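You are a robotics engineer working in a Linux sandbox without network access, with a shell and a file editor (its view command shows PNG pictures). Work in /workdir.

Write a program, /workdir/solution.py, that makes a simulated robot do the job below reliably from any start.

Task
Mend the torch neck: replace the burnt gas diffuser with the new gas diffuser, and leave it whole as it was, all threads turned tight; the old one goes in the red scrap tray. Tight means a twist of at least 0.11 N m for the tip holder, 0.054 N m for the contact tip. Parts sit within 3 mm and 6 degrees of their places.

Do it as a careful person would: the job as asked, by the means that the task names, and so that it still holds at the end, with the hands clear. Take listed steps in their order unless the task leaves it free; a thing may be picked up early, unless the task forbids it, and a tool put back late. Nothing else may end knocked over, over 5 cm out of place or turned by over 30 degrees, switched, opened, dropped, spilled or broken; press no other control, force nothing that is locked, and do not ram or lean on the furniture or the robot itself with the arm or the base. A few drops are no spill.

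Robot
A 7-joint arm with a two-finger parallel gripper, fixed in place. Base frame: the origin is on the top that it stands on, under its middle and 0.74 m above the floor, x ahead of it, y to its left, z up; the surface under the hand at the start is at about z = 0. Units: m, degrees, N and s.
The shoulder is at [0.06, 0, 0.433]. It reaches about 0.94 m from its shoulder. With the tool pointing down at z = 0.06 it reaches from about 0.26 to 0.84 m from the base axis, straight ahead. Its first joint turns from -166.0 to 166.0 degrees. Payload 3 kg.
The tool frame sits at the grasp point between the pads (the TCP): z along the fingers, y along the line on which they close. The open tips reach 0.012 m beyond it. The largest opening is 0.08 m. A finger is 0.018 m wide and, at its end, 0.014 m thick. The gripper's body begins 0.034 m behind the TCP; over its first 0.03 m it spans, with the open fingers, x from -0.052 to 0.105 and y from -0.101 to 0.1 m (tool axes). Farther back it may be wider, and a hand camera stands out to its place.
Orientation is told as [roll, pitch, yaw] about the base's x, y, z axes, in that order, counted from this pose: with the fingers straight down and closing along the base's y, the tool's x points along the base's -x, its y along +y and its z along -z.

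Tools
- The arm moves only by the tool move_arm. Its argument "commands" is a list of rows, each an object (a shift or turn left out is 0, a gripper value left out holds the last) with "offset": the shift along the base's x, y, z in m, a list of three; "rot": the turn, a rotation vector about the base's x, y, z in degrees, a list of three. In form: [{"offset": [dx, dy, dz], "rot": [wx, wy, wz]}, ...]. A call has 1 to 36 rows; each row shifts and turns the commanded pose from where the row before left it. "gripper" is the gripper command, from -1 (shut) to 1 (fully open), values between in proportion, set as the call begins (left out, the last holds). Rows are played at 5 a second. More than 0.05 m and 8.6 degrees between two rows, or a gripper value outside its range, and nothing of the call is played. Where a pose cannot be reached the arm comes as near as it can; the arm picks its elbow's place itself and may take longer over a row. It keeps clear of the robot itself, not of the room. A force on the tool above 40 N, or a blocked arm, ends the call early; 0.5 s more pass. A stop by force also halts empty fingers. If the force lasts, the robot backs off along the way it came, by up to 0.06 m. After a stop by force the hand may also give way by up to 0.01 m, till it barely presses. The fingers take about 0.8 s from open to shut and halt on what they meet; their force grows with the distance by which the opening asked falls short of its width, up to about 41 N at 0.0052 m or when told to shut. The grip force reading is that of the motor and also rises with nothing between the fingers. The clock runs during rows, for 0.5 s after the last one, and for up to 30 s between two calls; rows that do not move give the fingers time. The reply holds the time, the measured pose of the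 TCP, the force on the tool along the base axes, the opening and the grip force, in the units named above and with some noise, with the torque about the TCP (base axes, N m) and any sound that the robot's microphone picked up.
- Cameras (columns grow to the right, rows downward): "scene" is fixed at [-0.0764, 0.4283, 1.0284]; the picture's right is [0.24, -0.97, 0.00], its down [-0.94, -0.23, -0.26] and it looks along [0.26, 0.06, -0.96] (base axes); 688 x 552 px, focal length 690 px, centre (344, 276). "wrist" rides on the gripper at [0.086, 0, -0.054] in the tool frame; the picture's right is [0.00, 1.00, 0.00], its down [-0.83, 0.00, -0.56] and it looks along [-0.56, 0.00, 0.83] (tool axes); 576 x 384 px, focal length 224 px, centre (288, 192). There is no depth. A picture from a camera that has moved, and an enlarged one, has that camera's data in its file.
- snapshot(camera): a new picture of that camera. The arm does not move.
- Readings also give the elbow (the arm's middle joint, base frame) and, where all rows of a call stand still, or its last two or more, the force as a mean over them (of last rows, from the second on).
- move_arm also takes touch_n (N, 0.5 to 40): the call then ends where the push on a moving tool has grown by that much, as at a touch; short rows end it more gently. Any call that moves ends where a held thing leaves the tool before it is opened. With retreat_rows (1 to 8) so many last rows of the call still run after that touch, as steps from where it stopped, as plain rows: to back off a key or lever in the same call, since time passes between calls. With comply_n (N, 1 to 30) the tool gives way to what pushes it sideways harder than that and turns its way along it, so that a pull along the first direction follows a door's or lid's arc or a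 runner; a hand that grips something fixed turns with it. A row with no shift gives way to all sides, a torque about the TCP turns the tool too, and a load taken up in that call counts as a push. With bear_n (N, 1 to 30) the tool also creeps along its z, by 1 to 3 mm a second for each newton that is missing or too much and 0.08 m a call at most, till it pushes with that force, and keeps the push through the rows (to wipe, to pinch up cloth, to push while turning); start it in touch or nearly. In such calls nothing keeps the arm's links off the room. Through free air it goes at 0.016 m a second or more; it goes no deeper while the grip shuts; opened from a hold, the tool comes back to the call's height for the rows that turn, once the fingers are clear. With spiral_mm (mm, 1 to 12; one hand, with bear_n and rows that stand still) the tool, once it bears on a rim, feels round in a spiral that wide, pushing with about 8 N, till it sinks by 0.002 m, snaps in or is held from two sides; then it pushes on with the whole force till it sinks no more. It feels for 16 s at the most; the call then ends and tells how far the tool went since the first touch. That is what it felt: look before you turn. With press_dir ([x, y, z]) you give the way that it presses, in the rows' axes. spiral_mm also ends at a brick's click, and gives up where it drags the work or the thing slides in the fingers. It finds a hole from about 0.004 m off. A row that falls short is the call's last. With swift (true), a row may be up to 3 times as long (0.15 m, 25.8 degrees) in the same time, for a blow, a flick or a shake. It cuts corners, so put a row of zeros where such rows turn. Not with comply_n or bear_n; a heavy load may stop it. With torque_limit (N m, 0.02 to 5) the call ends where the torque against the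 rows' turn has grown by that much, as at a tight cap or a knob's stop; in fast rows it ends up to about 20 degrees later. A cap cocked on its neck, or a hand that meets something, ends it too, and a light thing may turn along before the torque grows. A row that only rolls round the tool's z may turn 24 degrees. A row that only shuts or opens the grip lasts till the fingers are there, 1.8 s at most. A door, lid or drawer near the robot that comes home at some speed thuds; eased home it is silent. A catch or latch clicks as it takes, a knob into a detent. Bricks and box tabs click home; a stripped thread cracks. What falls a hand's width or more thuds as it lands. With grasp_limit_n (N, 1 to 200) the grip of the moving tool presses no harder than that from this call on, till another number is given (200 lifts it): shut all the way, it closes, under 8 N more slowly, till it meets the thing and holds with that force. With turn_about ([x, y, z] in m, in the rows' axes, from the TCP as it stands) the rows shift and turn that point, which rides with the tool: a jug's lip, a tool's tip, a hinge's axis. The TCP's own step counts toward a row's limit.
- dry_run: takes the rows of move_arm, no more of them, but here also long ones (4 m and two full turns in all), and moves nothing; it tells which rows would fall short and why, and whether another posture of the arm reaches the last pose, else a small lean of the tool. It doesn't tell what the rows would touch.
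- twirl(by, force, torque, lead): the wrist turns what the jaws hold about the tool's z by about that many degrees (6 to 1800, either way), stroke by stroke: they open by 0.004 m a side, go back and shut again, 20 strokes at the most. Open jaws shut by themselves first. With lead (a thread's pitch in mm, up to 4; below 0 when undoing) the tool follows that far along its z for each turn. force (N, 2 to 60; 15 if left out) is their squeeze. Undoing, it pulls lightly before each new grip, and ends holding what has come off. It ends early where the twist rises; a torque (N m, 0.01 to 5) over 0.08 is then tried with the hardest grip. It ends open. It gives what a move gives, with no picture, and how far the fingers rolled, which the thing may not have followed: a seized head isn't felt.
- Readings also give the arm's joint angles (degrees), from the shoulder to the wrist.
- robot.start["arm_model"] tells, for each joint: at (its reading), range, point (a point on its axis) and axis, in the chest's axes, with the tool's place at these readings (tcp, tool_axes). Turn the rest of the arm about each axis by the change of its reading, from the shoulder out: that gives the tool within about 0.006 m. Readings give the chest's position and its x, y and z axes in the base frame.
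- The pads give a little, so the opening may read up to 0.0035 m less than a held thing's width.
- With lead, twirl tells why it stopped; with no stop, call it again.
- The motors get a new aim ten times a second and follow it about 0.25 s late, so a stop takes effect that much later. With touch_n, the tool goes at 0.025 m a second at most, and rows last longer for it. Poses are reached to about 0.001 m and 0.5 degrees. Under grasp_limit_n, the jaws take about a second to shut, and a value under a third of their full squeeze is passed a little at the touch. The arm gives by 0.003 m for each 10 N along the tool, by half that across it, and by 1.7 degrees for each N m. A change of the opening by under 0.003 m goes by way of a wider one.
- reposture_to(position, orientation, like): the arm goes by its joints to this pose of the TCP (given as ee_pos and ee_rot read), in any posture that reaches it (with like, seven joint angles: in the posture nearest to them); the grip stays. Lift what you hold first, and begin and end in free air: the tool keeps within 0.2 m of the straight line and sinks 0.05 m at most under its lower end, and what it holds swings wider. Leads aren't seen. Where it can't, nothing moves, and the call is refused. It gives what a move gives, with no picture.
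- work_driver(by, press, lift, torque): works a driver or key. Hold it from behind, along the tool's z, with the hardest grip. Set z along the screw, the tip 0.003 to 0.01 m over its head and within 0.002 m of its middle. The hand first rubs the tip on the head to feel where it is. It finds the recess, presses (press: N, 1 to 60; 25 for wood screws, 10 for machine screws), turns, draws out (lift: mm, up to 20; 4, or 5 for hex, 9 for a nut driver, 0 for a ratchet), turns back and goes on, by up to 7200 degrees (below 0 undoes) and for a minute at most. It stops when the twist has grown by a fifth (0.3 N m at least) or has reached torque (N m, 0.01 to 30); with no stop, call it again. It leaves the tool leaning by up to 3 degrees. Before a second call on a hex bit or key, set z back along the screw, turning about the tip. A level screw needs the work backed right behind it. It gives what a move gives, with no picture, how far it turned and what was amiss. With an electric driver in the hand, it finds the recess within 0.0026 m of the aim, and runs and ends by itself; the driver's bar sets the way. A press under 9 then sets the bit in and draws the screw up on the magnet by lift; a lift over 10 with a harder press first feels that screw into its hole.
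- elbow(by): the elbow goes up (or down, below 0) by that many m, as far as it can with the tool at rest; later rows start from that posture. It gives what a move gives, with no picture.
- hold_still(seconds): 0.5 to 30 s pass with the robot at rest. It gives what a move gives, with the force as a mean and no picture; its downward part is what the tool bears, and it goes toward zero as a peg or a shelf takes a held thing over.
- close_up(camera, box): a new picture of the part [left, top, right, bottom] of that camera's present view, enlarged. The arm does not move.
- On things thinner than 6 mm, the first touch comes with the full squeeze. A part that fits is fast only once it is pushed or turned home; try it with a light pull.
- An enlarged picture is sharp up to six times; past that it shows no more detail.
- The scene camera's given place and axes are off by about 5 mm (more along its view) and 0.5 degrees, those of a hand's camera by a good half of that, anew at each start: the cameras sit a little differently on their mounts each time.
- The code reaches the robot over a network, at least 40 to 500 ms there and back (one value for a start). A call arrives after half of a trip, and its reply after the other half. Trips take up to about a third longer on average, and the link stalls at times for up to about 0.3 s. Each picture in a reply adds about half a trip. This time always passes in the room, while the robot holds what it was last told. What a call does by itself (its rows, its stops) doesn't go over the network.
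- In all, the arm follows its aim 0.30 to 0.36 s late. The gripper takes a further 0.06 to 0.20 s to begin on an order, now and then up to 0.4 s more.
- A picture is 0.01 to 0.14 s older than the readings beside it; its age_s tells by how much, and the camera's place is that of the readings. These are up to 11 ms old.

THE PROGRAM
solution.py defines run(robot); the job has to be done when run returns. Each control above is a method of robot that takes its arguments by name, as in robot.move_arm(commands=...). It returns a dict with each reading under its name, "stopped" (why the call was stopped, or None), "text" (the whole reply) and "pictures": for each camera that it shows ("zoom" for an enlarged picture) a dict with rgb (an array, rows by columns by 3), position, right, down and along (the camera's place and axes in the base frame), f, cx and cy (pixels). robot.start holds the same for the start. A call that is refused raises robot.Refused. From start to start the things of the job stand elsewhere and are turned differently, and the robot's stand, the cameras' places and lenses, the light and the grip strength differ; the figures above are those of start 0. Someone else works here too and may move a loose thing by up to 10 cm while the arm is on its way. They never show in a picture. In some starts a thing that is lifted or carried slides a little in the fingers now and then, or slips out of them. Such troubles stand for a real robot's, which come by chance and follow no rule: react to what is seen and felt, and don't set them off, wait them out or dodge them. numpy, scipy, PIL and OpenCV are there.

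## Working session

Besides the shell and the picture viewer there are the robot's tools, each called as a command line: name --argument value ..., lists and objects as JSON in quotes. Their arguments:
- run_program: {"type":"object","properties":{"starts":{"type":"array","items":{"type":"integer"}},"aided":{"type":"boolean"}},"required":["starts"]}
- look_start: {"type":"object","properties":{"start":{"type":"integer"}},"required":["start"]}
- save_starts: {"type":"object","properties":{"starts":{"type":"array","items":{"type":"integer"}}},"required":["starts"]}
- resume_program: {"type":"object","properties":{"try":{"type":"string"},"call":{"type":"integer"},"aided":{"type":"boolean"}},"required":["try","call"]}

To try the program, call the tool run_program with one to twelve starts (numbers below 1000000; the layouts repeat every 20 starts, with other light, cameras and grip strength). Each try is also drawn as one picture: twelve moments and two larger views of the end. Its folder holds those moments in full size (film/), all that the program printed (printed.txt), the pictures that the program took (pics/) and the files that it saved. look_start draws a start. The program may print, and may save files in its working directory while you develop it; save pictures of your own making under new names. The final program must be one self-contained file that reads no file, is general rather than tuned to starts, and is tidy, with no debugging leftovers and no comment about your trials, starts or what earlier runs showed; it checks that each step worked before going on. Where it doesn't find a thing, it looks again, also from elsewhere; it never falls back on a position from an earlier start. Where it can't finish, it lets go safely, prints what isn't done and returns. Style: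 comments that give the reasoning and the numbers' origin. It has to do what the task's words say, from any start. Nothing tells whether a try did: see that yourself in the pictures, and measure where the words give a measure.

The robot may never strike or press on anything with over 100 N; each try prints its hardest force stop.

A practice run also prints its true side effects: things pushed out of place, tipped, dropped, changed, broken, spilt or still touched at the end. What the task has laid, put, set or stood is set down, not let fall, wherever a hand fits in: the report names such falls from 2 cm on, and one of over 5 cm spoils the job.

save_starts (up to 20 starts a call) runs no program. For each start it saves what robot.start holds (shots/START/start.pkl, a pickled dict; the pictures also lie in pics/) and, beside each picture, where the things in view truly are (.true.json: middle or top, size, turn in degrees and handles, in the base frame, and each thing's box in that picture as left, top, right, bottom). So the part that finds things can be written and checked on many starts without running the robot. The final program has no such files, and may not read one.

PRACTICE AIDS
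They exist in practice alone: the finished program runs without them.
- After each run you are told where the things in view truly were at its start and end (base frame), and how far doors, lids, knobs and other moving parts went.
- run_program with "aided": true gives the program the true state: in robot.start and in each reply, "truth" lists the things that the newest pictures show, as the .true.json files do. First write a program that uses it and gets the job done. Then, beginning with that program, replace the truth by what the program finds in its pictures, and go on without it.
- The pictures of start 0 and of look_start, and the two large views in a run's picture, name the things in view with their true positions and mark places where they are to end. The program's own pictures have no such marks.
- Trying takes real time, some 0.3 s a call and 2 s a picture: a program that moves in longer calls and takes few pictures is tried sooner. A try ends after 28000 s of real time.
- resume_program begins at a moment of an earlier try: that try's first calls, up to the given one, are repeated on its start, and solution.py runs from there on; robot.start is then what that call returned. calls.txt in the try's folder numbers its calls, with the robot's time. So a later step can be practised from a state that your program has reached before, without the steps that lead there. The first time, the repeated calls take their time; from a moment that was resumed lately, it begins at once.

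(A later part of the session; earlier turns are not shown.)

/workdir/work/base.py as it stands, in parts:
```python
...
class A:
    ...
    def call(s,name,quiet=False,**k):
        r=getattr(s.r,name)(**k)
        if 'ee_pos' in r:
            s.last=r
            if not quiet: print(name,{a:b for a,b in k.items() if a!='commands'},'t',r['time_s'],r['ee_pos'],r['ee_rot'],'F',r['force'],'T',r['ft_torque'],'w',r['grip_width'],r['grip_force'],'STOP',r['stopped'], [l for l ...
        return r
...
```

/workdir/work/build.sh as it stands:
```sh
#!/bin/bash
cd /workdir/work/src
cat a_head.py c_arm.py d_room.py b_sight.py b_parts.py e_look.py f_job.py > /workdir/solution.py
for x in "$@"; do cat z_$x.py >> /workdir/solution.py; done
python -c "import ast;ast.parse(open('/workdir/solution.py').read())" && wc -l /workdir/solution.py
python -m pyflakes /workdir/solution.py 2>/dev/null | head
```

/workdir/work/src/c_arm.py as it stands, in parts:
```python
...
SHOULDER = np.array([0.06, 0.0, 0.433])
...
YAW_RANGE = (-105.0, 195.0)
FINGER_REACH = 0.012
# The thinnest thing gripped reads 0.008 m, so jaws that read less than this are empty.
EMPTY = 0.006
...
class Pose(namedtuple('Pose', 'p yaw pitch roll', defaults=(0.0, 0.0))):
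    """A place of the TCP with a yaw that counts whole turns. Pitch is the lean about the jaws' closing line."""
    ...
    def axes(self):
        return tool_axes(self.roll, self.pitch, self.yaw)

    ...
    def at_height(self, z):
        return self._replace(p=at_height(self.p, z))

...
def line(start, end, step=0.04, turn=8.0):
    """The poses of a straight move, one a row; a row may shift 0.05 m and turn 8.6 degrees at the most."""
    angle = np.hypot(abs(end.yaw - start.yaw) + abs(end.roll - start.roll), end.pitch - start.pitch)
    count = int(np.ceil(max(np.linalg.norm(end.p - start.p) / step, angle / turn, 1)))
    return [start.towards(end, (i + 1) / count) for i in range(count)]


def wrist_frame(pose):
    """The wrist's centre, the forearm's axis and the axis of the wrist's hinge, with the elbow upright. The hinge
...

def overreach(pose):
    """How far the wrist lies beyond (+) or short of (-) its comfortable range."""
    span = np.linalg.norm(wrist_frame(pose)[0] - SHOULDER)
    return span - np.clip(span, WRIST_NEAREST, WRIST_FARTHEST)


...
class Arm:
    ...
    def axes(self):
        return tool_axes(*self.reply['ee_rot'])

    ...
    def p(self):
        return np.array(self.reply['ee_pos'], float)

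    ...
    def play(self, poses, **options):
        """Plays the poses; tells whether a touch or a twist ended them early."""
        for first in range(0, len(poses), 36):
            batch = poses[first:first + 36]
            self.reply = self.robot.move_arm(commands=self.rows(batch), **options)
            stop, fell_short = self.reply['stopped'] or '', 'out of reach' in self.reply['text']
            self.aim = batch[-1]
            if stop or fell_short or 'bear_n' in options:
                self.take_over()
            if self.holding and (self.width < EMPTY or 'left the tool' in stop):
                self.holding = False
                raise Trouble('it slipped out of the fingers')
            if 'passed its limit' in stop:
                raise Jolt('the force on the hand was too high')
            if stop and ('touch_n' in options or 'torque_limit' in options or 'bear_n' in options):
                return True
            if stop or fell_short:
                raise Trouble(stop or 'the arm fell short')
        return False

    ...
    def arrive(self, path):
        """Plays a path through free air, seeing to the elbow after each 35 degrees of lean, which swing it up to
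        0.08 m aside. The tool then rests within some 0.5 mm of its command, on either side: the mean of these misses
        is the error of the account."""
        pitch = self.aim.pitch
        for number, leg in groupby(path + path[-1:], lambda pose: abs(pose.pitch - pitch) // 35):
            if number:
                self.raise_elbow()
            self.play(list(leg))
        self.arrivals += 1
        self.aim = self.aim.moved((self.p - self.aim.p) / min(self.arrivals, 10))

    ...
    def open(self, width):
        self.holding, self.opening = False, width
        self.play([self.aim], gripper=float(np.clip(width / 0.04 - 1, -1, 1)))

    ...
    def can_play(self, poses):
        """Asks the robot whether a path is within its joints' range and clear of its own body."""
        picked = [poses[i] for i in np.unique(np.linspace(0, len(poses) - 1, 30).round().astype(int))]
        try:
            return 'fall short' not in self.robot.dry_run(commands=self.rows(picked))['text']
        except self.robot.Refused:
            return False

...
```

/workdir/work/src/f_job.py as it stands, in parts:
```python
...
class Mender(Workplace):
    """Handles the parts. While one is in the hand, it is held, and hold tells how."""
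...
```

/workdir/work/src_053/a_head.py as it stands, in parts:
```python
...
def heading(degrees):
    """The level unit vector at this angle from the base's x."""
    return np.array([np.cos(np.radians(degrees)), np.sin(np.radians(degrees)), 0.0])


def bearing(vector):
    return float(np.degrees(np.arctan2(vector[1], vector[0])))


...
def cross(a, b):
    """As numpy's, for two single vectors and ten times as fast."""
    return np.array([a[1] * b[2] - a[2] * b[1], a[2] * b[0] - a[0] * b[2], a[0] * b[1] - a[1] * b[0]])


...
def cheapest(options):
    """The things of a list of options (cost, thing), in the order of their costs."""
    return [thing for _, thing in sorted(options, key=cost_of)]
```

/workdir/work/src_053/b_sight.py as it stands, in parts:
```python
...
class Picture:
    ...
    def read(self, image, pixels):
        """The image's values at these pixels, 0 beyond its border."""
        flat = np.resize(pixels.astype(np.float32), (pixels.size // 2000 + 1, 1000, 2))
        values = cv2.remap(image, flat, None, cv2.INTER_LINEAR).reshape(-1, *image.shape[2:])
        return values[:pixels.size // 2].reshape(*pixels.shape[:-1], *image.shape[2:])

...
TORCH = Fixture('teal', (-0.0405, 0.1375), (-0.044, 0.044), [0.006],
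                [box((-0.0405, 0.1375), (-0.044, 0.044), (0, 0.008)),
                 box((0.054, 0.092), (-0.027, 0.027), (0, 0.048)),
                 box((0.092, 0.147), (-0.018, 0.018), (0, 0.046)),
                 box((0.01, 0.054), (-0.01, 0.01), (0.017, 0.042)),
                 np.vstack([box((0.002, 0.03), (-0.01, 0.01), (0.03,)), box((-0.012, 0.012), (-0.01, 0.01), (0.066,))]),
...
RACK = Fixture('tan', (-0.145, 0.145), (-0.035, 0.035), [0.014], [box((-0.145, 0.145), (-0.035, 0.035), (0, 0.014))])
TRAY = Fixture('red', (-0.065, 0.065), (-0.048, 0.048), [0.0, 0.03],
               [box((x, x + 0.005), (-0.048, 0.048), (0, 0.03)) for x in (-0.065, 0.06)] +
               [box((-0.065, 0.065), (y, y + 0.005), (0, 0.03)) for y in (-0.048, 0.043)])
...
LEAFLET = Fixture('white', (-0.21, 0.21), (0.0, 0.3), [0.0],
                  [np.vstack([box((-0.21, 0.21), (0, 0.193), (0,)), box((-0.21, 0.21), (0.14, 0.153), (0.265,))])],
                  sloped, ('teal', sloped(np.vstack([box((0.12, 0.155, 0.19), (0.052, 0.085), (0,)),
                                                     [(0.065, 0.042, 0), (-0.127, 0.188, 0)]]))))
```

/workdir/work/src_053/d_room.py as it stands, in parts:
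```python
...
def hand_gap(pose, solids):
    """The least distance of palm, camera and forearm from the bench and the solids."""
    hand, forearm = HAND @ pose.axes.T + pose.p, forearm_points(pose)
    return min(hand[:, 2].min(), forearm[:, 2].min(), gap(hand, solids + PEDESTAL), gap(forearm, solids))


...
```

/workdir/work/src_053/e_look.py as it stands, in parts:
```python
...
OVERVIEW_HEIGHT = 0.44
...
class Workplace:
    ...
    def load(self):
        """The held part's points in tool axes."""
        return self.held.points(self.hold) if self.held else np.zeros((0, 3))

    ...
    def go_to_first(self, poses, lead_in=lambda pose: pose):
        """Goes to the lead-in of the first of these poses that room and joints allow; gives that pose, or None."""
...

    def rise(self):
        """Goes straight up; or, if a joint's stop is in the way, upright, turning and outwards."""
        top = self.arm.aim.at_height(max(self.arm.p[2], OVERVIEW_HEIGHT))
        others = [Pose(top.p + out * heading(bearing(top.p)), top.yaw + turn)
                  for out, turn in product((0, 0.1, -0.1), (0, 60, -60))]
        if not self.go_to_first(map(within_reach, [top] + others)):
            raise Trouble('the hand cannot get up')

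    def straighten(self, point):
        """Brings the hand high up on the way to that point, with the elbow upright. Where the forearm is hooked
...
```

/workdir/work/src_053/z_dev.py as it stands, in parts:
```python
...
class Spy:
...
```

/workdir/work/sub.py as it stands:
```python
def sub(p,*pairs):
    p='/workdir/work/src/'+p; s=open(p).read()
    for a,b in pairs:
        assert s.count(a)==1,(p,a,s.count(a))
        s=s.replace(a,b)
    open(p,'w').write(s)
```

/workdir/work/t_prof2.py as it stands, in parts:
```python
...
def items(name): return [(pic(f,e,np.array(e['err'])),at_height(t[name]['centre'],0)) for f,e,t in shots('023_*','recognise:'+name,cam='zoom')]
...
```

```bash
cd /workdir && grep -E "was blocked|limit at (4[1-9]|[5-9][0-9])" runs/0[345]*/trace.txt | cut -c1-260; echo; grep -n -B8 -A4 "0.4179, 0.1007" runs/051_start153/joints.txt | head -30; python - <<'EOF'
import pickle,glob,numpy as np
s=pickle.load(open(sorted(glob.glob('/workdir/shots/*/start.pkl'))[0],'rb'))
m=s['arm_model']; print(m if not isinstance(m,dict) else '\n'.join(f'{k}: {v}' for k,v in m.items()))
EOF
```

```text
runs/030_start16/trace.txt:    ! 170 move_arm {} 390.5 [0.5441, 0.2689, 0.1943] [-1.4, 3.4, 135.3] F [-0.5, -1.2, 2.8] Tz -0.01 w 0.0256 stopped in row 8: the force on the tool passed its limit at 44 N (the  snap []
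runs/030_start16/trace.txt:    ! 175 move_arm {} 396.2 [0.5299, 0.2599, 0.1938] [-0.8, 0.5, 135.4] F [-1.6, -0.9, 4.7] Tz -0.04 w 0.0299 stopped in row 4: the force on the tool passed its limit at 62 N (the   []
runs/030_start16/trace.txt:    ! 252 move_arm {} 517.9 [0.5418, 0.2711, 0.1943] [-1.4, 2.3, 135.1] F [-0.3, 0.3, 4.0] Tz -0.03 w 0.0262 stopped in row 8: the force on the tool passed its limit at 44 N (the   []
runs/030_start16/trace.txt:    ! 257 move_arm {} 523.5 [0.529, 0.2608, 0.1935] [-0.4, 0.7, 135.3] F [0.1, -0.4, 5.2] Tz 0.02 w 0.0298 stopped in row 4: the force on the tool passed its limit at 72 N (the   []
runs/030_start16/trace.txt:    ! 343 move_arm {} 671.2 [0.5124, 0.2259, 0.1781] [2.4, 0.5, 134.5] F [0.7, -2.8, -1.9] Tz 0.0 w 0.0181 stopped in row 8: the force on the tool passed its limit at 44 N (the   []
runs/030_start16/trace.txt:    ! 371 move_arm {} 741.5 [0.4586, 0.3355, 0.1266] [-0.5, 3.3, 133.5] F [0.4, -2.2, 4.8] Tz -0.08 w 0.0184 stopped in row 7: the force on the tool passed its limit at 44 N (the   []
runs/030_start16/trace.txt:    ! 449 move_arm {} 939.2 [0.4555, 0.3387, 0.1251] [-0.1, 2.7, 133.1] F [0.7, -0.4, 0.0] Tz 0.0 w 0.018 stopped in row 7: the force on the tool passed its limit at 43 N (the   []
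runs/030_start16/trace.txt:    ! 530 move_arm {} 1136.2 [0.4576, 0.3359, 0.1262] [-0.7, 2.9, 131.1] F [0.0, -1.3, 0.5] Tz 0.0 w 0.018 stopped in row 7: the force on the tool passed its limit at 42 N (the   []
runs/034_start17/trace.txt:    ! 64 move_arm {'touch_n': 3} 151.0 [0.3906, 0.394, 0.1026] [0.3, -44.8, 26.6] F [0.0, -0.2, -1.2] Tz 0.0 w 0.0259 stopped in row 14: the arm was blocked (hand on something outside); th  []
runs/034_start17/trace.txt:    ! 69 move_arm {'touch_n': 3} 160.9 [0.3896, 0.3937, 0.1027] [0.5, -45.1, 26.4] F [0.0, 0.3, -1.8] Tz 0.0 w 0.0259 stopped in row 14: the arm was blocked (hand on something outside); th  []
runs/034_start17/trace.txt:    ! 74 move_arm {'touch_n': 3} 170.5 [0.3907, 0.3936, 0.1045] [0.3, -44.9, 25.9] F [-0.2, 0.6, -1.9] Tz 0.0 w 0.0259 stopped in row 13: the arm was blocked (hand on something outside); th  []
runs/034_start17/trace.txt:    ! 79 move_arm {'touch_n': 3} 180.0 [0.3893, 0.3945, 0.1043] [0.4, -45.1, 25.6] F [-0.1, 0.5, -1.7] Tz -0.02 w 0.0259 stopped in row 12: the arm was blocked (hand on something outside); th  []
runs/034_start17/trace.txt:    ! 84 move_arm {'touch_n': 3} 189.8 [0.3889, 0.3947, 0.1044] [0.3, -44.9, 25.1] F [-0.2, 0.1, -1.2] Tz 0.03 w 0.0259 stopped in row 13: the arm was blocked (hand on something outside); th  []
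runs/034_start3/trace.txt:    ! 198 move_arm {'touch_n': 5} 464.5 [0.2583, 0.3573, 0.0163] [0.1, 0.2, 9.5] F [-0.3, 0.1, 0.0] Tz -0.02 w 0.0295 stopped in row 11: the arm was blocked (forearm on something outside);  []
runs/035_start9/trace.txt:    ! 56 move_arm {} 120.8 [0.6669, -0.3555, 0.085] [-0.4, 40.0, 119.1] F [-0.2, -0.3, 1.2] Tz 0.01 w 0.0381 stopped in row 12: the arm was blocked (forearm on something outside);  []
runs/035_start9/trace.txt:   TROUBLE in take_from_bench stopped in row 12: the arm was blocked (forearm on something outside); the commanded pose is now the measured one []
runs/037_start24/trace.txt:    ! 133 move_arm {} 275.9 [0.2389, 0.4989, 0.144] [0.0, -0.1, -140.4] F [0.1, 0.6, -0.3] Tz 0.07 w 0.0091 stopped in row 6: the force on the tool passed its limit at 46 N (the   []
runs/051_start153/trace.txt:    ! 150 move_arm {} 258.1 [0.4179, 0.1007, 0.0965] [-0.2, -39.2, 129.9] F [0.2, -0.4, 0.2] Tz -0.02 w 0.0101 stopped in row 20: the arm was blocked (forearm on something outside);  []
runs/051_start153/trace.txt:   TROUBLE in park stopped in row 20: the arm was blocked (forearm on something outside); the commanded pose is now the measured one []

83-[0.5214, 0.1994, 0.3462] [0.0, 33.9, 15.0] [37.7, 19.0, -17.6, 104.7, 8.0, 91.2, 2.0]
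84-[0.4422, 0.3243, 0.0451] [0.0, 50.1, 129.5] [63.7, 48.6, -10.7, 115.4, -56.2, 50.0, -23.9]
85-[0.4422, 0.3244, 0.0453] [0.0, 50.1, 129.4] [63.7, 48.6, -10.7, 115.4, -56.2, 49.9, -23.9]
86-[0.4462, 0.3205, 0.0386] [0.0, 50.1, 129.9] [63.4, 49.6, -11.1, 115.1, -57.2, 49.0, -23.6]
87-[0.4641, 0.2981, 0.0164] [0.0, 50.1, 129.9] [61.7, 52.9, -12.8, 114.0, -59.7, 45.8, -22.4]
88-[0.4641, 0.2983, 0.0164] [0.0, 50.1, 130.0] [61.7, 52.9, -12.8, 114.0, -59.7, 45.8, -22.4]
89-[0.464, 0.2984, 0.0164] [0.0, 50.1, 129.9] [61.7, 52.9, -12.8, 114.0, -59.7, 45.8, -22.4]
90-[0.4409, 0.3258, 0.046] [0.0, 50.0, 130.0] [63.6, 48.4, -10.4, 115.5, -56.7, 50.0, -23.9]
91:[0.4179, 0.1007, 0.0965] [-0.2, -39.2, 129.9] [-52.4, 45.1, 46.6, 142.2, -9.0, 34.9, -127.8]
92-[0.4178, 0.1012, 0.1409] [-0.1, -39.2, 129.9] [-58.8, 39.3, 54.7, 144.9, -5.3, 39.4, -127.8]
93-[0.4178, 0.1013, 0.1411] [-0.1, -39.2, 129.8] [-26.6, 23.9, 29.3, 143.7, 28.3, 43.8, -152.2]
94-[0.4187, 0.1097, 0.0865] [0.0, -39.8, 169.7] [-14.3, 37.2, 23.1, 130.5, -1.6, 52.9, -159.0]
95-[0.4178, 0.1086, 0.1315] [0.0, -39.8, 169.6] [-16.6, 30.0, 25.8, 133.0, 0.8, 57.4, -159.7]
at: [48.78, -27.6, 2.27, 144.08, 1.18, 63.52, 50.28]
range: [[-164.0, 164.0], [-99.0, 99.0], [-164.0, 164.0], [6.0, 174.0], [-164.0, 164.0], [-33.0, 179.0], [-209.0, 119.0]]
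point: [[0.06, 0.0, 0.0], [0.06, 0.0, 0.0], [-0.0365, -0.1101, 0.2801], [0.0092, -0.053, 0.3183], [0.2511, 0.2407, 0.2208], [0.2511, 0.2407, 0.2208], [0.3074, 0.3083, 0.1138]]
axis: [[0.0, 0.0, 1.0], [-0.7522, 0.659, 0.0], [-0.3053, -0.3485, 0.8862], [-0.7747, 0.6321, -0.0183], [0.5721, 0.6883, -0.446], [-0.769, 0.6393, 0.0001], [-0.0001, -0.0001, -1.0]]
slides: [False, False, False, False, False, False, False]
tcp: [0.3073, 0.3083, 0.0138]
tool_axes: [[-1.0, 0.0002, 0.0001], [0.0002, 1.0, -0.0001], [-0.0001, -0.0001, -1.0]]
```

```bash
cd /workdir/work && cat > e3.py <<'EOF'
from sub import sub
sub('c_arm.py',
('''def overreach(pose):''','''def turns_wrist_over(pose):
    """Whether the fingers point outwards beyond the forearm, or within 9 degrees of that."""
    wrist, forearm, _ = wrist_frame(pose)
    return cross(forearm, pose.axes[:, 2]) @ heading(bearing(wrist - SHOULDER) + 90) < np.sin(np.radians(9))


def overreach(pose):'''),
('''        """Plays a path through free air, seeing to the elbow after each 35 degrees of lean, which swing it up to
        0.08 m aside. The tool then rests within some 0.5 mm of its command, on either side: the mean of these misses
        is the error of the account."""
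        pitch = self.aim.pitch
        for number, leg in groupby(path + path[-1:], lambda pose: abs(pose.pitch - pitch) // 35):
''','''        """Plays a path through free air, seeing to the elbow after each 35 degrees of lean, which swing it up to
        0.08 m aside; but the robot turns its wrist over and back in time only if it gets the path in one piece.
        The tool then rests within some 0.5 mm of its command, on either side: the mean of these misses is the error
        of the account."""
        pitch, leg_lean = self.aim.pitch, np.inf if any(map(turns_wrist_over, path)) else 35
        for number, leg in groupby(path + path[-1:], lambda pose: abs(pose.pitch - pitch) // leg_lean):
'''))
sub('e_look.py',
('''        """Goes straight up; or, if a joint's stop is in the way, upright, turning and outwards."""
''','''        """Goes straight up; or, if a joint's stop is in the way, upright, turning and outwards. A wrist that has
        turned over bends down by 33 degrees only, which up there leaves the fingers leaning well outwards."""
'''),
('''        if not self.go_to_first(map(within_reach, [top] + others)):''',
'''        ahead, left, _ = heading(bearing(top.p - SHOULDER) - top.yaw)
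        others += [Pose(top.p, top.yaw, -lean * ahead, lean * left) for lean in (40, 55)]
        if not self.go_to_first(map(within_reach, [top] + others)):'''))
EOF
python e3.py && cat > src/z_wedge.py <<'EOF'


def run(robot):
    import glob
    spy=Spy(robot)
    if 'wrist' not in (robot.start.get('pictures') or {}):
        spy.start=dict(robot.start,pictures=robot.snapshot(camera='wrist')['pictures'])
    J=Mender(spy); p=np.array(robot.start['ee_pos'])
    W={9:[.4571,-.0609],11:[.0386,.409],4:[.0683,.4397],2:[.5458,.0295]}
    n=min(W,key=lambda k:np.linalg.norm(p[:2]-W[k]))
    for f in (TORCH,TRAY,RACK,LEAFLET): J.places[f]=np.array(PLACES[n][f.colour])
    print(n,J.arm.reply['joint angles'])
    J.rise(); print(J.arm.reply['ee_pos'],J.arm.reply['ee_rot'],J.arm.reply['joint angles'])
    J.straighten(p); print(J.arm.reply['ee_pos'],J.arm.reply['ee_rot'],J.arm.reply['joint angles'],J.arm.width)
EOF
python - <<'EOF' >> src/z_wedge.py
import json
print('PLACES=',{n:json.load(open(f'/workdir/runs/058_start{n}/log.json'))[-1]['places'] for n in (9,11,4,2)})
EOF
./build.sh dev wedge; for s in 9:122 11:271 4:449 2:384; do n=${s%:*}; t=$(grep -E "^    ! ${s#*:} move_arm" ../runs/058_start$n/trace.txt | awk '{print $5}'); echo $n $t $(grep -E " $t s move_arm" ../runs/058_start$n/calls.txt); done
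```

```text
1875 /workdir/solution.py
9 190.6 125 190.6 s move_arm
11 477.4 279 477.4 s move_arm
4 799.0 461 799.0 s move_arm
2 699.4 397 699.4 s move_arm
```

resume_program --try "058_start9" --call 125 --aided true

```text
start 9: the program ran to its end; ended at 203 s after 25 calls; force stops 0; side effects: torch nozzle is still touched; picture: runs/059_start9/film.png
truly, at the start (base frame, m): new gas diffuser middle [0.103, -0.236, 0.008], turned -95.0 degrees; contact tip middle [0.5, -0.24, 0.161], turned 180.0 degrees; gas nozzle middle [0.5, -0.24, 0.133], turned 180.0 degrees; red scrap tray top [0.755, -0.219, 0.004], turned -170.0 degrees
truly, at the end (base frame, m): new gas diffuser middle [0.103, -0.236, 0.008], turned -95.0 degrees; spatter ring middle [0.5, -0.24, 0.121], turned 180.0 degrees; tip holder middle [0.5, -0.24, 0.138], turned 180.0 degrees; contact tip middle [0.5, -0.24, 0.161], turned 180.0 degrees; gas nozzle middle [0.483, -0.068, 0.434], turned 82.0 degrees; burnt gas diffuser middle [0.5, -0.24, 0.108], turned 180.0 degrees; red scrap tray top [0.755, -0.219, 0.004], turned -170.0 degrees
9 [-0.9, 37.8, -12.3, 116.0, -163.5, -32.8, 0.1]
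[0.4629, -0.0625, 0.4408] [-11.8, 38.2, 154.3] [125.9, 26.4, -153.3, 144.1, -128.3, -30.3, -43.3]
[0.4629, -0.0626, 0.4408] [-11.8, 38.2, 154.3] [125.9, 26.4, -153.3, 144.1, -128.3, -30.3, -43.3] 0.0259
```

resume_program --try "058_start11" --call 279 --aided true

```text
start 11: the program ran to its end; ended at 489 s after 26 calls; force stops 0; side effects: torch nozzle is still touched; torch nozzle was dropped, not set down; picture: runs/060_start11/film.png
truly, at the start (base frame, m): new gas diffuser middle [0.204, 0.309, 0.022], turned 162.0 degrees; contact tip middle [0.19, 0.45, 0.161], turned -90.0 degrees; gas nozzle middle [0.19, 0.45, 0.133], turned -90.0 degrees; red scrap tray top [0.17, 0.692, 0.004], turned -81.0 degrees
truly, at the end (base frame, m): new gas diffuser middle [0.204, 0.309, 0.022], turned 162.0 degrees; spatter ring middle [0.19, 0.45, 0.121], turned -90.0 degrees; tip holder middle [0.19, 0.45, 0.138], turned -90.0 degrees; contact tip middle [0.19, 0.45, 0.161], turned -90.0 degrees; gas nozzle middle [0.042, 0.429, 0.441], turned 168.0 degrees; burnt gas diffuser middle [0.19, 0.45, 0.108], turned -90.0 degrees; red scrap tray top [0.17, 0.692, 0.004], turned -81.0 degrees
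11 [98.2, 38.3, -10.3, 114.8, -163.1, -32.9, 15.0]
[0.0413, 0.4076, 0.4384] [-29.9, 46.3, -120.1] [106.1, -30.6, -26.5, 151.9, -142.2, -6.8, -31.9]
[0.0391, 0.4085, 0.4402] [-29.9, 46.2, -119.6] [106.2, -30.4, -26.4, 151.4, -142.1, -7.3, -32.0] 0.0267
```

```bash
cd /workdir && tail -n 14 runs/059_start9/trace.txt | cut -c1-330; echo; tail -n 14 runs/060_start11/trace.txt | cut -c1-330; echo; grep -h REFUSED runs/058*/trace.txt | cut -c1-120 | sort | uniq -c | sort -rn | head; grep -c "] straighten" runs/058*/trace.txt
```

```text
    ! 7 dry_run {} None None None F None Tz 0 w None   ['would fall short: row 3, 4, 5, 6, 7, 8, 9, 10, 11 (row 3: joint 5, 6 at its end (1 is at the shoulder); short by 0.025 m and 4.0 degrees; another posture of the arm reaches the last pose)']
    ! 8 dry_run {} None None None F None Tz 0 w None   ['would fall short: row 3, 4, 5, 6, 7, 8, 9, 10, 11 (row 3: joint 5, 6 at its end (1 is at the shoulder); short by 0.013 m and 0.0 degrees; another posture of the arm reaches the last pose)']
    ! 9 dry_run {} None None None F None Tz 0 w None   ['would fall short: row 3, 4, 5, 6, 7, 8, 9, 10, 11 (row 3: joint 5, 6 at its end (1 is at the shoulder); short by 0.013 m and 2.0 degrees; another posture of the arm reaches the last pose)']
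    ! 10 dry_run {} None None None F None Tz 0 w None   ['would fall short: row 4, 5, 6, 7, 8, 9, 10, 11 (row 4: joint 5, 6 at its end (1 is at the shoulder); short by 0.037 m and 7.0 degrees; another posture of the arm reaches the last pose)']
[13 t=198.4 pic0] straighten
  REFUSED reposture_to it found no way there; nothing moved
  REFUSED reposture_to it found no way there; nothing moved
  REFUSED reposture_to it found no way there; nothing moved
  REFUSED reposture_to it found no way there; nothing moved
  REFUSED reposture_to it found no way there; nothing moved
  REFUSED reposture_to it found no way there; nothing moved
  REFUSED reposture_to it found no way there; nothing moved
  REFUSED reposture_to it found no way there; nothing moved
  REFUSED reposture_to it found no way there; nothing moved

    ! 9 dry_run {} None None None F None Tz 0 w None   ['would fall short: row 3, 4, 5, 6, 7, 8, 9, 10, 11 (row 3: joint 5, 6 at its end (1 is at the shoulder); short by 0.013 m and 2.0 degrees; another posture of the arm reaches the last pose)']
    ! 10 dry_run {} None None None F None Tz 0 w None   ['would fall short: row 4, 5, 6, 7, 8, 9, 10, 11 (row 4: joint 5, 6 at its end (1 is at the shoulder); short by 0.037 m and 7.0 degrees; another posture of the arm reaches the last pose)']
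    ! 11 dry_run {} None None None F None Tz 0 w None   ['would fall short: row 7, 8, 9, 10 (row 7: joint 1, 5 at its end (1 is at the shoulder); short by 0.013 m and 2.0 degrees; another posture of the arm reaches the last pose)']
[13 t=483.8 pic0] straighten
     elbow [106.1, -30.6, -26.5, 151.9, -142.2, -6.8, -31.9]
  REFUSED reposture_to it found no way there; nothing moved
  REFUSED reposture_to it found no way there; nothing moved
  REFUSED reposture_to it found no way there; nothing moved
  REFUSED reposture_to it found no way there; nothing moved
  REFUSED reposture_to it found no way there; nothing moved
  REFUSED reposture_to it found no way there; nothing moved
  REFUSED reposture_to it found no way there; nothing moved
  REFUSED reposture_to it found no way there; nothing moved
  REFUSED reposture_to it found no way there; nothing moved

      1   REFUSED reposture_to it found no way there; nothing moved
runs/058_start0/trace.txt:1
runs/058_start1/trace.txt:2
runs/058_start10/trace.txt:1
runs/058_start11/trace.txt:6
runs/058_start2/trace.txt:6
runs/058_start3/trace.txt:1
runs/058_start4/trace.txt:10
runs/058_start5/trace.txt:7
runs/058_start6/trace.txt:6
runs/058_start7/trace.txt:1
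runs/058_start8/trace.txt:6
runs/058_start9/trace.txt:6
```

```bash
cd /workdir/work && python - <<'EOF'
s=open('src/z_wedge.py').read()
a=s.index("    J.rise();"); b=s.index("PLACES=")
s=s[:a]+'''    arm=J.arm; start=arm.aim; good=[]
    ahead,left,_=heading(bearing(start.p-SHOULDER)-start.yaw)
    for lean in (10,15,20,25,30,35,40,50):
        via=Pose(start.p,start.yaw,-lean*ahead,lean*left); back=Pose(start.p,start.yaw); top=back.at_height(.44)
        res=[]
        for path in (line(start,via)+line(via,back)+line(back,top), line(start,via)+line(via,top)):
            res.append(arm.can_play(path))
            if res[-1]: good.append((abs(lean-30),path))
        print(lean,res,len(path))
    path=cheapest(good)[0]; arm.play(path); print(arm.reply['ee_pos'],arm.reply['ee_rot'],arm.reply['joint angles'],arm.reply['time_s']-robot.start['time_s'])
    J.straighten(p); print(J.arm.reply['ee_pos'],J.arm.reply['ee_rot'],J.arm.reply['joint angles'],J.arm.width)
'''+s[b:]
open('src/z_wedge.py','w').write(s)
EOF
./build.sh dev wedge
```

```text
1884 /workdir/solution.py
```

resume_program --try "058_start9" --call 125 --aided true

```text
start 9: the program ran to its end; ended at 208 s after 22 calls; force stops 0; side effects: torch nozzle is still touched; picture: runs/061_start9/film.png
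truly, at the start (base frame, m): new gas diffuser middle [0.103, -0.236, 0.008], turned -95.0 degrees; contact tip middle [0.5, -0.24, 0.161], turned 180.0 degrees; gas nozzle middle [0.5, -0.24, 0.133], turned 180.0 degrees; red scrap tray top [0.755, -0.219, 0.004], turned -170.0 degrees
truly, at the end (base frame, m): spatter ring middle [0.5, -0.24, 0.121], turned 180.0 degrees; tip holder middle [0.5, -0.24, 0.138], turned 180.0 degrees; contact tip middle [0.5, -0.24, 0.161], turned 180.0 degrees; gas nozzle middle [0.384, -0.051, 0.423], turned -30.0 degrees; burnt gas diffuser middle [0.5, -0.24, 0.108], turned 180.0 degrees; red scrap tray top [0.755, -0.219, 0.004], turned -170.0 degrees
9 [-0.9, 37.8, -12.3, 116.0, -163.5, -32.8, 0.1]
10 [False, False] 10
15 [False, False] 11
20 [False, False] 12
25 [False, False] 12
30 [False, False] 13
35 [True, False] 13
40 [True, False] 14
50 [False, False] 15
[0.4581, -0.0595, 0.4385] [-0.1, 0.1, 154.5] [-47.4, -31.9, 35.3, 143.2, 19.8, 64.9, -179.5] 8.300000000000011
[0.3965, -0.0527, 0.4398] [0.0, 0.0, -7.6] [-34.0, -41.4, 22.5, 152.4, 15.9, 67.5, -15.4] 0.0259
```

resume_program --try "058_start11" --call 279 --aided true

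```text
start 11: the program ran to its end; ended at 496 s after 22 calls; force stops 0; side effects: torch nozzle is still touched; torch nozzle was dropped, not set down; picture: runs/062_start11/film.png
truly, at the start (base frame, m): new gas diffuser middle [0.204, 0.309, 0.022], turned 162.0 degrees; contact tip middle [0.19, 0.45, 0.161], turned -90.0 degrees; gas nozzle middle [0.19, 0.45, 0.133], turned -90.0 degrees; red scrap tray top [0.17, 0.692, 0.004], turned -81.0 degrees
truly, at the end (base frame, m): new gas diffuser middle [0.204, 0.309, 0.022], turned 162.0 degrees; spatter ring middle [0.19, 0.45, 0.121], turned -90.0 degrees; tip holder middle [0.19, 0.45, 0.138], turned -90.0 degrees; contact tip middle [0.19, 0.45, 0.161], turned -90.0 degrees; gas nozzle middle [0.036, 0.385, 0.425], turned 14.0 degrees; burnt gas diffuser middle [0.19, 0.45, 0.108], turned -90.0 degrees; red scrap tray top [0.17, 0.692, 0.004], turned -81.0 degrees
11 [98.2, 38.3, -10.3, 114.8, -163.1, -32.9, 15.0]
10 [False, False] 10
15 [False, False] 11
20 [False, False] 12
25 [False, False] 12
30 [False, False] 13
35 [False, False] 13
40 [True, False] 14
50 [False, False] 15
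[0.0392, 0.4093, 0.4387] [0.0, 0.1, -119.7] [44.7, -34.2, 43.3, 141.6, 24.8, 66.7, -167.9] 9.200000000000045
[0.0377, 0.3987, 0.44] [0.0, 0.0, 84.8] [62.8, -30.0, 27.7, 143.8, 15.0, 64.1, -4.2] 0.0267
```

resume_program --try "058_start4" --call 461 --aided true

```text
start 4: the program ran to its end; ended at 817 s after 22 calls; force stops 0; side effects: torch nozzle is still touched; torch nozzle was dropped, not set down; picture: runs/063_start4/film.png
truly, at the start (base frame, m): new gas diffuser middle [0.184, 0.366, 0.008], turned -53.0 degrees; contact tip middle [0.24, 0.5, 0.161], turned -90.0 degrees; gas nozzle middle [0.24, 0.5, 0.133], turned -90.0 degrees; red scrap tray top [0.138, 0.629, 0.004], turned -97.0 degrees
truly, at the end (base frame, m): new gas diffuser middle [0.184, 0.366, 0.008], turned -53.0 degrees; spatter ring middle [0.24, 0.5, 0.121], turned -90.0 degrees; tip holder middle [0.24, 0.5, 0.138], turned -90.0 degrees; contact tip middle [0.24, 0.5, 0.161], turned -90.0 degrees; gas nozzle middle [0.059, 0.38, 0.425], turned -4.0 degrees; burnt gas diffuser middle [0.24, 0.5, 0.108], turned -90.0 degrees; red scrap tray top [0.143, 0.659, 0.004], turned -98.0 degrees
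4 [97.8, 43.5, -12.8, 108.0, -163.6, -33.0, -13.6]
10 [False, False] 11
15 [False, False] 12
20 [False, False] 12
25 [False, False] 13
30 [False, False] 14
35 [False, False] 14
40 [True, False] 15
50 [False, False] 16
[0.0698, 0.4387, 0.443] [0.0, 0.2, -92.4] [40.2, -27.6, 44.1, 136.8, 20.8, 65.1, -195.8] 8.5
[0.0614, 0.3956, 0.4402] [0.0, -0.2, 81.4] [61.5, -30.4, 25.9, 144.5, 14.2, 63.8, -3.6] 0.0266
```

resume_program --try "058_start2" --call 397 --aided true

```text
start 2: the program ran to its end; ended at 718 s after 22 calls; force stops 0; side effects: torch nozzle was dropped, not set down; picture: runs/064_start2/film.png
truly, at the start (base frame, m): new gas diffuser middle [0.817, 0.187, 0.022], turned -7.0 degrees; gas nozzle middle [0.55, 0.19, 0.133], turned 0.0 degrees; red scrap tray top [0.38, 0.278, 0.004], turned 39.0 degrees
truly, at the end (base frame, m): new gas diffuser middle [0.817, 0.187, 0.022], turned -7.0 degrees; spatter ring middle [0.55, 0.19, 0.121], turned 0.0 degrees; tip holder middle [0.55, 0.19, 0.138], turned 0.0 degrees; contact tip middle [0.55, 0.19, 0.161], turned 0.0 degrees; gas nozzle middle [0.548, 0.028, 0.049], turned 24.0 degrees; burnt gas diffuser middle [0.55, 0.19, 0.108], turned 0.0 degrees; red scrap tray top [0.38, 0.278, 0.004], turned 39.0 degrees
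2 [-5.2, 41.6, 13.1, 104.0, 163.1, -32.4, -156.5]
10 [False, False] 9
15 [False, False] 10
20 [False, False] 11
25 [False, False] 11
30 [False, False] 12
35 [False, False] 12
40 [False, False] 13
50 [True, True] 14
[0.5464, 0.0302, 0.4402] [-0.2, 1.5, -4.9] [109.2, 28.2, -113.1, 126.7, 27.4, 69.3, -13.0] 8.700000000000045
[0.3992, 0.0216, 0.4398] [0.2, 0.0, 3.3] [-21.6, -41.5, 22.5, 152.5, 16.1, 67.6, -13.9] 0.038
```

```bash
cd /workdir/work && cat > e4.py <<'EOF'
from sub import sub
sub('e_look.py',
('''        """Goes straight up; or, if a joint's stop is in the way, upright, turning and outwards. A wrist that has
        turned over bends down by 33 degrees only, which up there leaves the fingers leaning well outwards."""
''','''        """Goes straight up; or, if a joint's stop is in the way, upright, turning and outwards."""
'''),
('''        ahead, left, _ = heading(bearing(top.p - SHOULDER) - top.yaw)
        others += [Pose(top.p, top.yaw, -lean * ahead, lean * left) for lean in (40, 55)]
        if not self.go_to_first(map(within_reach, [top] + others)):''',
'''        if not (self.go_to_first(map(within_reach, [top] + others)) or self.swing_up()):'''),
('''    def rise(self):''','''    def swing_up(self):
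        """A wrist that has turned over soon comes to its stop. It turns back as the fingers swing outwards past the
        forearm and in again; tells whether the hand got up that way."""
        arm, solids, upright = self.arm, self.solids(), Pose(self.arm.p, self.arm.aim.yaw)
        ahead, left, _ = heading(bearing(upright.p - SHOULDER) - upright.yaw)
        for lean in range(30, 61, 2):
            out = upright._replace(pitch=-lean * ahead, roll=lean * left)
            path = line(arm.aim, out) + line(out, upright) + line(upright, upright.at_height(OVERVIEW_HEIGHT))
            if min(hand_gap(pose, solids) for pose in path) > 0.005 and arm.can_play(path):
                arm.play(path)
                return True
        return False

    def rise(self):'''))
sub('c_arm.py',
('''FINGER_REACH = 0.012
''','''# As stated for the robot: the fingertips' reach beyond the TCP, and the rows in one call.
FINGER_REACH, MOST_ROWS = 0.012, 36
'''),
('''        for first in range(0, len(poses), 36):
            batch = poses[first:first + 36]''','''        for first in range(0, len(poses), MOST_ROWS):
            batch = poses[first:first + MOST_ROWS]'''),
('len(poses) - 1, 30)','len(poses) - 1, MOST_ROWS)'))
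EOF
python e4.py && ./build.sh dev nozzle
```

```text
1894 /workdir/solution.py
```

run_program --starts '[2,4,5,6,9,11,12,13,15,16,17,18]' --aided true

```text
start 2: the program ran to its end; ended at 1378 s after 764 calls; force stops 0; side effects: torch nozzle was dropped, not set down; picture: runs/065_start2/film.png
truly, at the start (base frame, m): new gas diffuser middle [0.817, 0.187, 0.022], turned -7.0 degrees; gas nozzle middle [0.55, 0.19, 0.133], turned 0.0 degrees; red scrap tray top [0.38, 0.278, 0.004], turned 39.0 degrees
truly, at the end (base frame, m): new gas diffuser middle [0.817, 0.187, 0.022], turned -7.0 degrees; contact tip middle [0.55, 0.19, 0.161], turned 0.0 degrees; gas nozzle middle [0.551, 0.19, 0.133], turned -95.0 degrees; scrap tray middle [0.38, 0.278, 0.015], turned 39.0 degrees; leaflet middle [0.558, 0.486, 0.133], turned 1.0 degrees
drops 10 all recovered {'the nozzle is not where it was.': 1, 'the nozzle has slid in the fingers.': 1, 'the arm fell short.': 1}

start 4: the program ran to its end; ended at 1505 s after 901 calls; force stops 0; side effects: torch nozzle was dropped, not set down; picture: runs/065_start4/film.png
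truly, at the start (base frame, m): new gas diffuser middle [0.184, 0.366, 0.008], turned -53.0 degrees; contact tip middle [0.24, 0.5, 0.161], turned -90.0 degrees; gas nozzle middle [0.24, 0.5, 0.133], turned -90.0 degrees; red scrap tray top [0.138, 0.629, 0.004], turned -97.0 degrees
truly, at the end (base frame, m): new gas diffuser middle [0.184, 0.366, 0.008], turned -53.0 degrees; spatter ring middle [0.24, 0.5, 0.121], turned -90.0 degrees; tip holder middle [0.24, 0.5, 0.138], turned -90.0 degrees; contact tip middle [0.24, 0.5, 0.161], turned -90.0 degrees; gas nozzle middle [0.073, 0.198, 0.014], turned -105.0 degrees; burnt gas diffuser middle [0.24, 0.5, 0.108], turned -90.0 degrees; red scrap tray top [0.146, 0.652, 0.004], turned -103.0 degrees; scrap tray middle [0.146, 0.652, 0.015], turned -103.0 degrees
drops 9 LOST the nozzle is not to be got back [0.073, 0.198, 0.014] {'the fingers met something beside the': 1, 'the nozzle is not where it was.': 3}

start 5: the program ran to its end; ended at 1031 s after 643 calls; force stops 0; side effects: torch nozzle was dropped, not set down; picture: runs/065_start5/film.png
truly, at the start (base frame, m): new gas diffuser middle [0.347, 0.147, 0.008], turned -20.0 degrees; contact tip middle [0.24, 0.4, 0.161], turned -90.0 degrees; gas nozzle middle [0.24, 0.4, 0.133], turned -90.0 degrees; red scrap tray top [0.15, 0.565, 0.004], turned -119.0 degrees; scrap tray middle [0.15, 0.565, 0.015], turned -119.0 degrees
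truly, at the end (base frame, m): new gas diffuser middle [0.347, 0.147, 0.008], turned -20.0 degrees; contact tip middle [0.24, 0.4, 0.161], turned -90.0 degrees; gas nozzle middle [0.24, 0.4, 0.133], turned -54.0 degrees; red scrap tray top [0.139, 0.58, 0.004], turned -130.0 degrees; leaflet middle [0.448, 0.533, 0.133], turned -94.0 degrees; scrap tray middle [0.139, 0.58, 0.015], turned -130.0 degrees
drops 10 all recovered {}

start 6: the program ran to its end; ended at 1261 s after 654 calls; force stops 0; side effects: torch nozzle was dropped, not set down; picture: runs/065_start6/film.png
truly, at the start (base frame, m): new gas diffuser middle [0.098, 0.32, 0.008], turned 176.0 degrees; gas nozzle middle [0.19, 0.4, 0.133], turned -90.0 degrees; red scrap tray top [0.226, 0.663, 0.004], turned -91.0 degrees; scrap tray middle [0.226, 0.663, 0.015], turned -91.0 degrees
truly, at the end (base frame, m): new gas diffuser middle [0.096, 0.312, 0.008], turned 179.0 degrees; contact tip middle [0.19, 0.4, 0.161], turned -90.0 degrees; gas nozzle middle [0.19, 0.401, 0.133], turned 46.0 degrees; red scrap tray top [0.226, 0.663, 0.004], turned -91.0 degrees; leaflet middle [0.409, 0.531, 0.133], turned -96.0 degrees; scrap tray middle [0.226, 0.663, 0.015], turned -91.0 degrees
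drops 10 all recovered {'the nozzle is not where it was.': 2}

start 9: the program ran to its end; ended at 1168 s after 666 calls; force stops 0; side effects: torch nozzle was dropped, not set down; picture: runs/065_start9/film.png
truly, at the start (base frame, m): new gas diffuser middle [0.103, -0.236, 0.008], turned -95.0 degrees; contact tip middle [0.5, -0.24, 0.161], turned 180.0 degrees; gas nozzle middle [0.5, -0.24, 0.133], turned 180.0 degrees; red scrap tray top [0.755, -0.219, 0.004], turned -170.0 degrees
truly, at the end (base frame, m): new gas diffuser middle [0.103, -0.236, 0.008], turned -95.0 degrees; contact tip middle [0.5, -0.24, 0.161], turned 180.0 degrees; gas nozzle middle [0.5, -0.24, 0.133], turned 84.0 degrees; red scrap tray top [0.755, -0.219, 0.004], turned -170.0 degrees; leaflet middle [0.607, -0.527, 0.133], turned 162.0 degrees; scrap tray middle [0.755, -0.219, 0.015], turned -170.0 degrees
drops 10 all recovered {}

start 11: the program ran to its end; ended at 1275 s after 723 calls; force stops 2, the hardest at 45 N; side effects: torch nozzle was dropped, not set down; picture: runs/065_start11/film.png
truly, at the start (base frame, m): new gas diffuser middle [0.204, 0.309, 0.022], turned 162.0 degrees; contact tip middle [0.19, 0.45, 0.161], turned -90.0 degrees; gas nozzle middle [0.19, 0.45, 0.133], turned -90.0 degrees; red scrap tray top [0.17, 0.692, 0.004], turned -81.0 degrees
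truly, at the end (base frame, m): new gas diffuser middle [0.195, 0.283, 0.022], turned 131.0 degrees; contact tip middle [0.19, 0.45, 0.161], turned -90.0 degrees; gas nozzle middle [0.191, 0.45, 0.133], turned -111.0 degrees; red scrap tray top [0.17, 0.692, 0.004], turned -81.0 degrees; leaflet middle [0.461, 0.557, 0.133], turned -97.0 degrees; scrap tray middle [0.17, 0.692, 0.015], turned -81.0 degrees
drops 10 all recovered {'the nozzle has slid in the fingers.': 2, 'the nozzle is not where it was.': 2, 'the nozzle needs another grip.': 1, 'the force on the hand was too high.': 2, 'the nozzle did not touch down where ': 1}

start 12: the program ran to its end; ended at 1214 s after 600 calls; force stops 0; side effects: torch nozzle was dropped, not set down; picture: runs/065_start12/film.png
truly, at the start (base frame, m): new gas diffuser middle [0.316, 0.31, 0.008], turned 99.0 degrees; contact tip middle [0.24, 0.45, 0.161], turned -90.0 degrees; gas nozzle middle [0.24, 0.45, 0.133], turned -90.0 degrees; red scrap tray top [0.174, 0.666, 0.004], turned -96.0 degrees; leaflet middle [0.508, 0.494, 0.133], turned -110.0 degrees
truly, at the end (base frame, m): contact tip middle [0.24, 0.45, 0.161], turned -90.0 degrees; gas nozzle middle [0.24, 0.45, 0.133], turned -74.0 degrees; red scrap tray top [0.174, 0.666, 0.004], turned -96.0 degrees; leaflet middle [0.508, 0.494, 0.133], turned -110.0 degrees; scrap tray middle [0.174, 0.666, 0.015], turned -96.0 degrees
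drops 10 all recovered {}

start 13: the program ran to its end; ended at 535 s after 388 calls; force stops 0; side effects: torch nozzle on the floor; picture: runs/065_start13/film.png
truly, at the start (base frame, m): new gas diffuser middle [0.321, 0.309, 0.008], turned 162.0 degrees; contact tip middle [0.55, 0.21, 0.161], turned 180.0 degrees; gas nozzle middle [0.55, 0.21, 0.133], turned 180.0 degrees; red scrap tray top [0.809, 0.308, 0.004], turned -159.0 degrees
truly, at the end (base frame, m): new gas diffuser middle [0.321, 0.309, 0.008], turned 162.0 degrees; spatter ring middle [0.55, 0.21, 0.121], turned 180.0 degrees; tip holder middle [0.55, 0.21, 0.138], turned 180.0 degrees; contact tip middle [0.55, 0.21, 0.161], turned 180.0 degrees; burnt gas diffuser middle [0.55, 0.21, 0.108], turned 180.0 degrees; red scrap tray top [0.809, 0.308, 0.004], turned -159.0 degrees; scrap tray middle [0.809, 0.308, 0.015], turned -159.0 degrees; leaflet middle [0.665, -0.069, 0.133], turned -164.0 degrees
drops 2 LOST the nozzle is not to be got back [0.769, 0.469, -0.726] {'the nozzle is not where it was.': 1}

start 15: the program ran to its end; ended at 931 s after 580 calls; force stops 0; side effects: torch nozzle was dropped, not set down; picture: runs/065_start15/film.png
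truly, at the start (base frame, m): new gas diffuser middle [0.27, 0.17, 0.008], turned -29.0 degrees; contact tip middle [0.19, 0.55, 0.161], turned -90.0 degrees; gas nozzle middle [0.19, 0.55, 0.133], turned -90.0 degrees; red scrap tray top [0.152, 0.786, 0.004], turned -113.0 degrees
truly, at the end (base frame, m): contact tip middle [0.19, 0.55, 0.161], turned -90.0 degrees; gas nozzle middle [0.19, 0.551, 0.133], turned 54.0 degrees; red scrap tray top [0.152, 0.786, 0.004], turned -113.0 degrees; scrap tray middle [0.152, 0.786, 0.015], turned -113.0 degrees; leaflet middle [0.561, 0.689, 0.133], turned -91.0 degrees
drops 10 all recovered {'the arm fell short.': 1}

start 16: the program ran to its end; ended at 251 s after 170 calls; force stops 0; side effects: torch nozzle is still touched; picture: runs/065_start16/film.png
truly, at the start (base frame, m): new gas diffuser middle [0.397, 0.058, 0.008], turned 103.0 degrees; contact tip middle [0.523, 0.255, 0.161], turned -135.0 degrees; gas nozzle middle [0.523, 0.255, 0.133], turned -135.0 degrees; red scrap tray top [0.663, 0.466, 0.004], turned -158.0 degrees
truly, at the end (base frame, m): spatter ring middle [0.523, 0.255, 0.121], turned -135.0 degrees; tip holder middle [0.523, 0.255, 0.138], turned -135.0 degrees; contact tip middle [0.523, 0.255, 0.161], turned -135.0 degrees; gas nozzle middle [0.386, 0.282, 0.07], turned 155.0 degrees; burnt gas diffuser middle [0.523, 0.255, 0.108], turned -135.0 degrees; red scrap tray top [0.663, 0.466, 0.004], turned -158.0 degrees; scrap tray middle [0.663, 0.466, 0.015], turned -158.0 degrees; leaflet middle [0.816, 0.152, 0.133], turned -133.0 degrees
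drops 2 LOST the nozzle did not touch down where it should [0.386, 0.282, 0.07] {'the nozzle has slid in the fingers.': 2, 'the nozzle did not touch down where ': 4}

start 17: the program ran to its end; ended at 1584 s after 918 calls; force stops 0; side effects: torch nozzle on the floor; torch nozzle was dropped, not set down; picture: runs/065_start17/film.png
truly, at the start (base frame, m): new gas diffuser middle [0.26, 0.272, 0.022], turned -49.0 degrees; contact tip middle [0.24, 0.4, 0.161], turned -90.0 degrees; gas nozzle middle [0.24, 0.4, 0.133], turned -90.0 degrees; red scrap tray top [0.286, 0.679, 0.004], turned -51.0 degrees
truly, at the end (base frame, m): new gas diffuser middle [0.26, 0.272, 0.022], turned -49.0 degrees; spatter ring middle [0.24, 0.4, 0.121], turned -90.0 degrees; tip holder middle [0.24, 0.4, 0.138], turned -90.0 degrees; contact tip middle [0.24, 0.4, 0.161], turned -90.0 degrees; gas nozzle middle [-0.197, 0.403, -0.726], turned 91.0 degrees; burnt gas diffuser middle [0.24, 0.4, 0.108], turned -90.0 degrees; red scrap tray top [0.296, 0.688, 0.004], turned -50.0 degrees; scrap tray middle [0.296, 0.688, 0.015], turned -50.0 degrees; leaflet middle [0.603, 0.492, 0.133], turned -84.0 degrees
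drops 8 LOST the nozzle is not to be got back [-0.197, 0.403, -0.726] {'the arm fell short.': 1, 'the nozzle has slid in the fingers.': 1, 'the nozzle is not where it was.': 1}

start 18: the program ran to its end; ended at 930 s after 508 calls; force stops 0; side effects: torch nozzle on the floor; torch nozzle was dropped, not set down; picture: runs/065_start18/film.png
truly, at the start (base frame, m): new gas diffuser middle [0.41, 0.231, 0.022], turned 0.0 degrees; contact tip middle [0.55, 0.21, 0.161], turned 180.0 degrees; gas nozzle middle [0.55, 0.21, 0.133], turned 180.0 degrees; red scrap tray top [0.815, 0.226, 0.004], turned 143.0 degrees; leaflet middle [0.548, -0.053, 0.133], turned -163.0 degrees
truly, at the end (base frame, m): new gas diffuser middle [0.41, 0.231, 0.022], turned 0.0 degrees; spatter ring middle [0.55, 0.21, 0.121], turned 180.0 degrees; tip holder middle [0.55, 0.21, 0.138], turned -180.0 degrees; contact tip middle [0.55, 0.21, 0.161], turned -180.0 degrees; burnt gas diffuser middle [0.55, 0.21, 0.108], turned 180.0 degrees; red scrap tray top [0.815, 0.226, 0.004], turned 143.0 degrees; scrap tray middle [0.815, 0.226, 0.015], turned 143.0 degrees
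drops 5 LOST the nozzle is not to be got back [0.581, 0.659, -0.726] {'the nozzle has slid in the fingers.': 1, 'there is no way to grip the nozzle.': 4}
```

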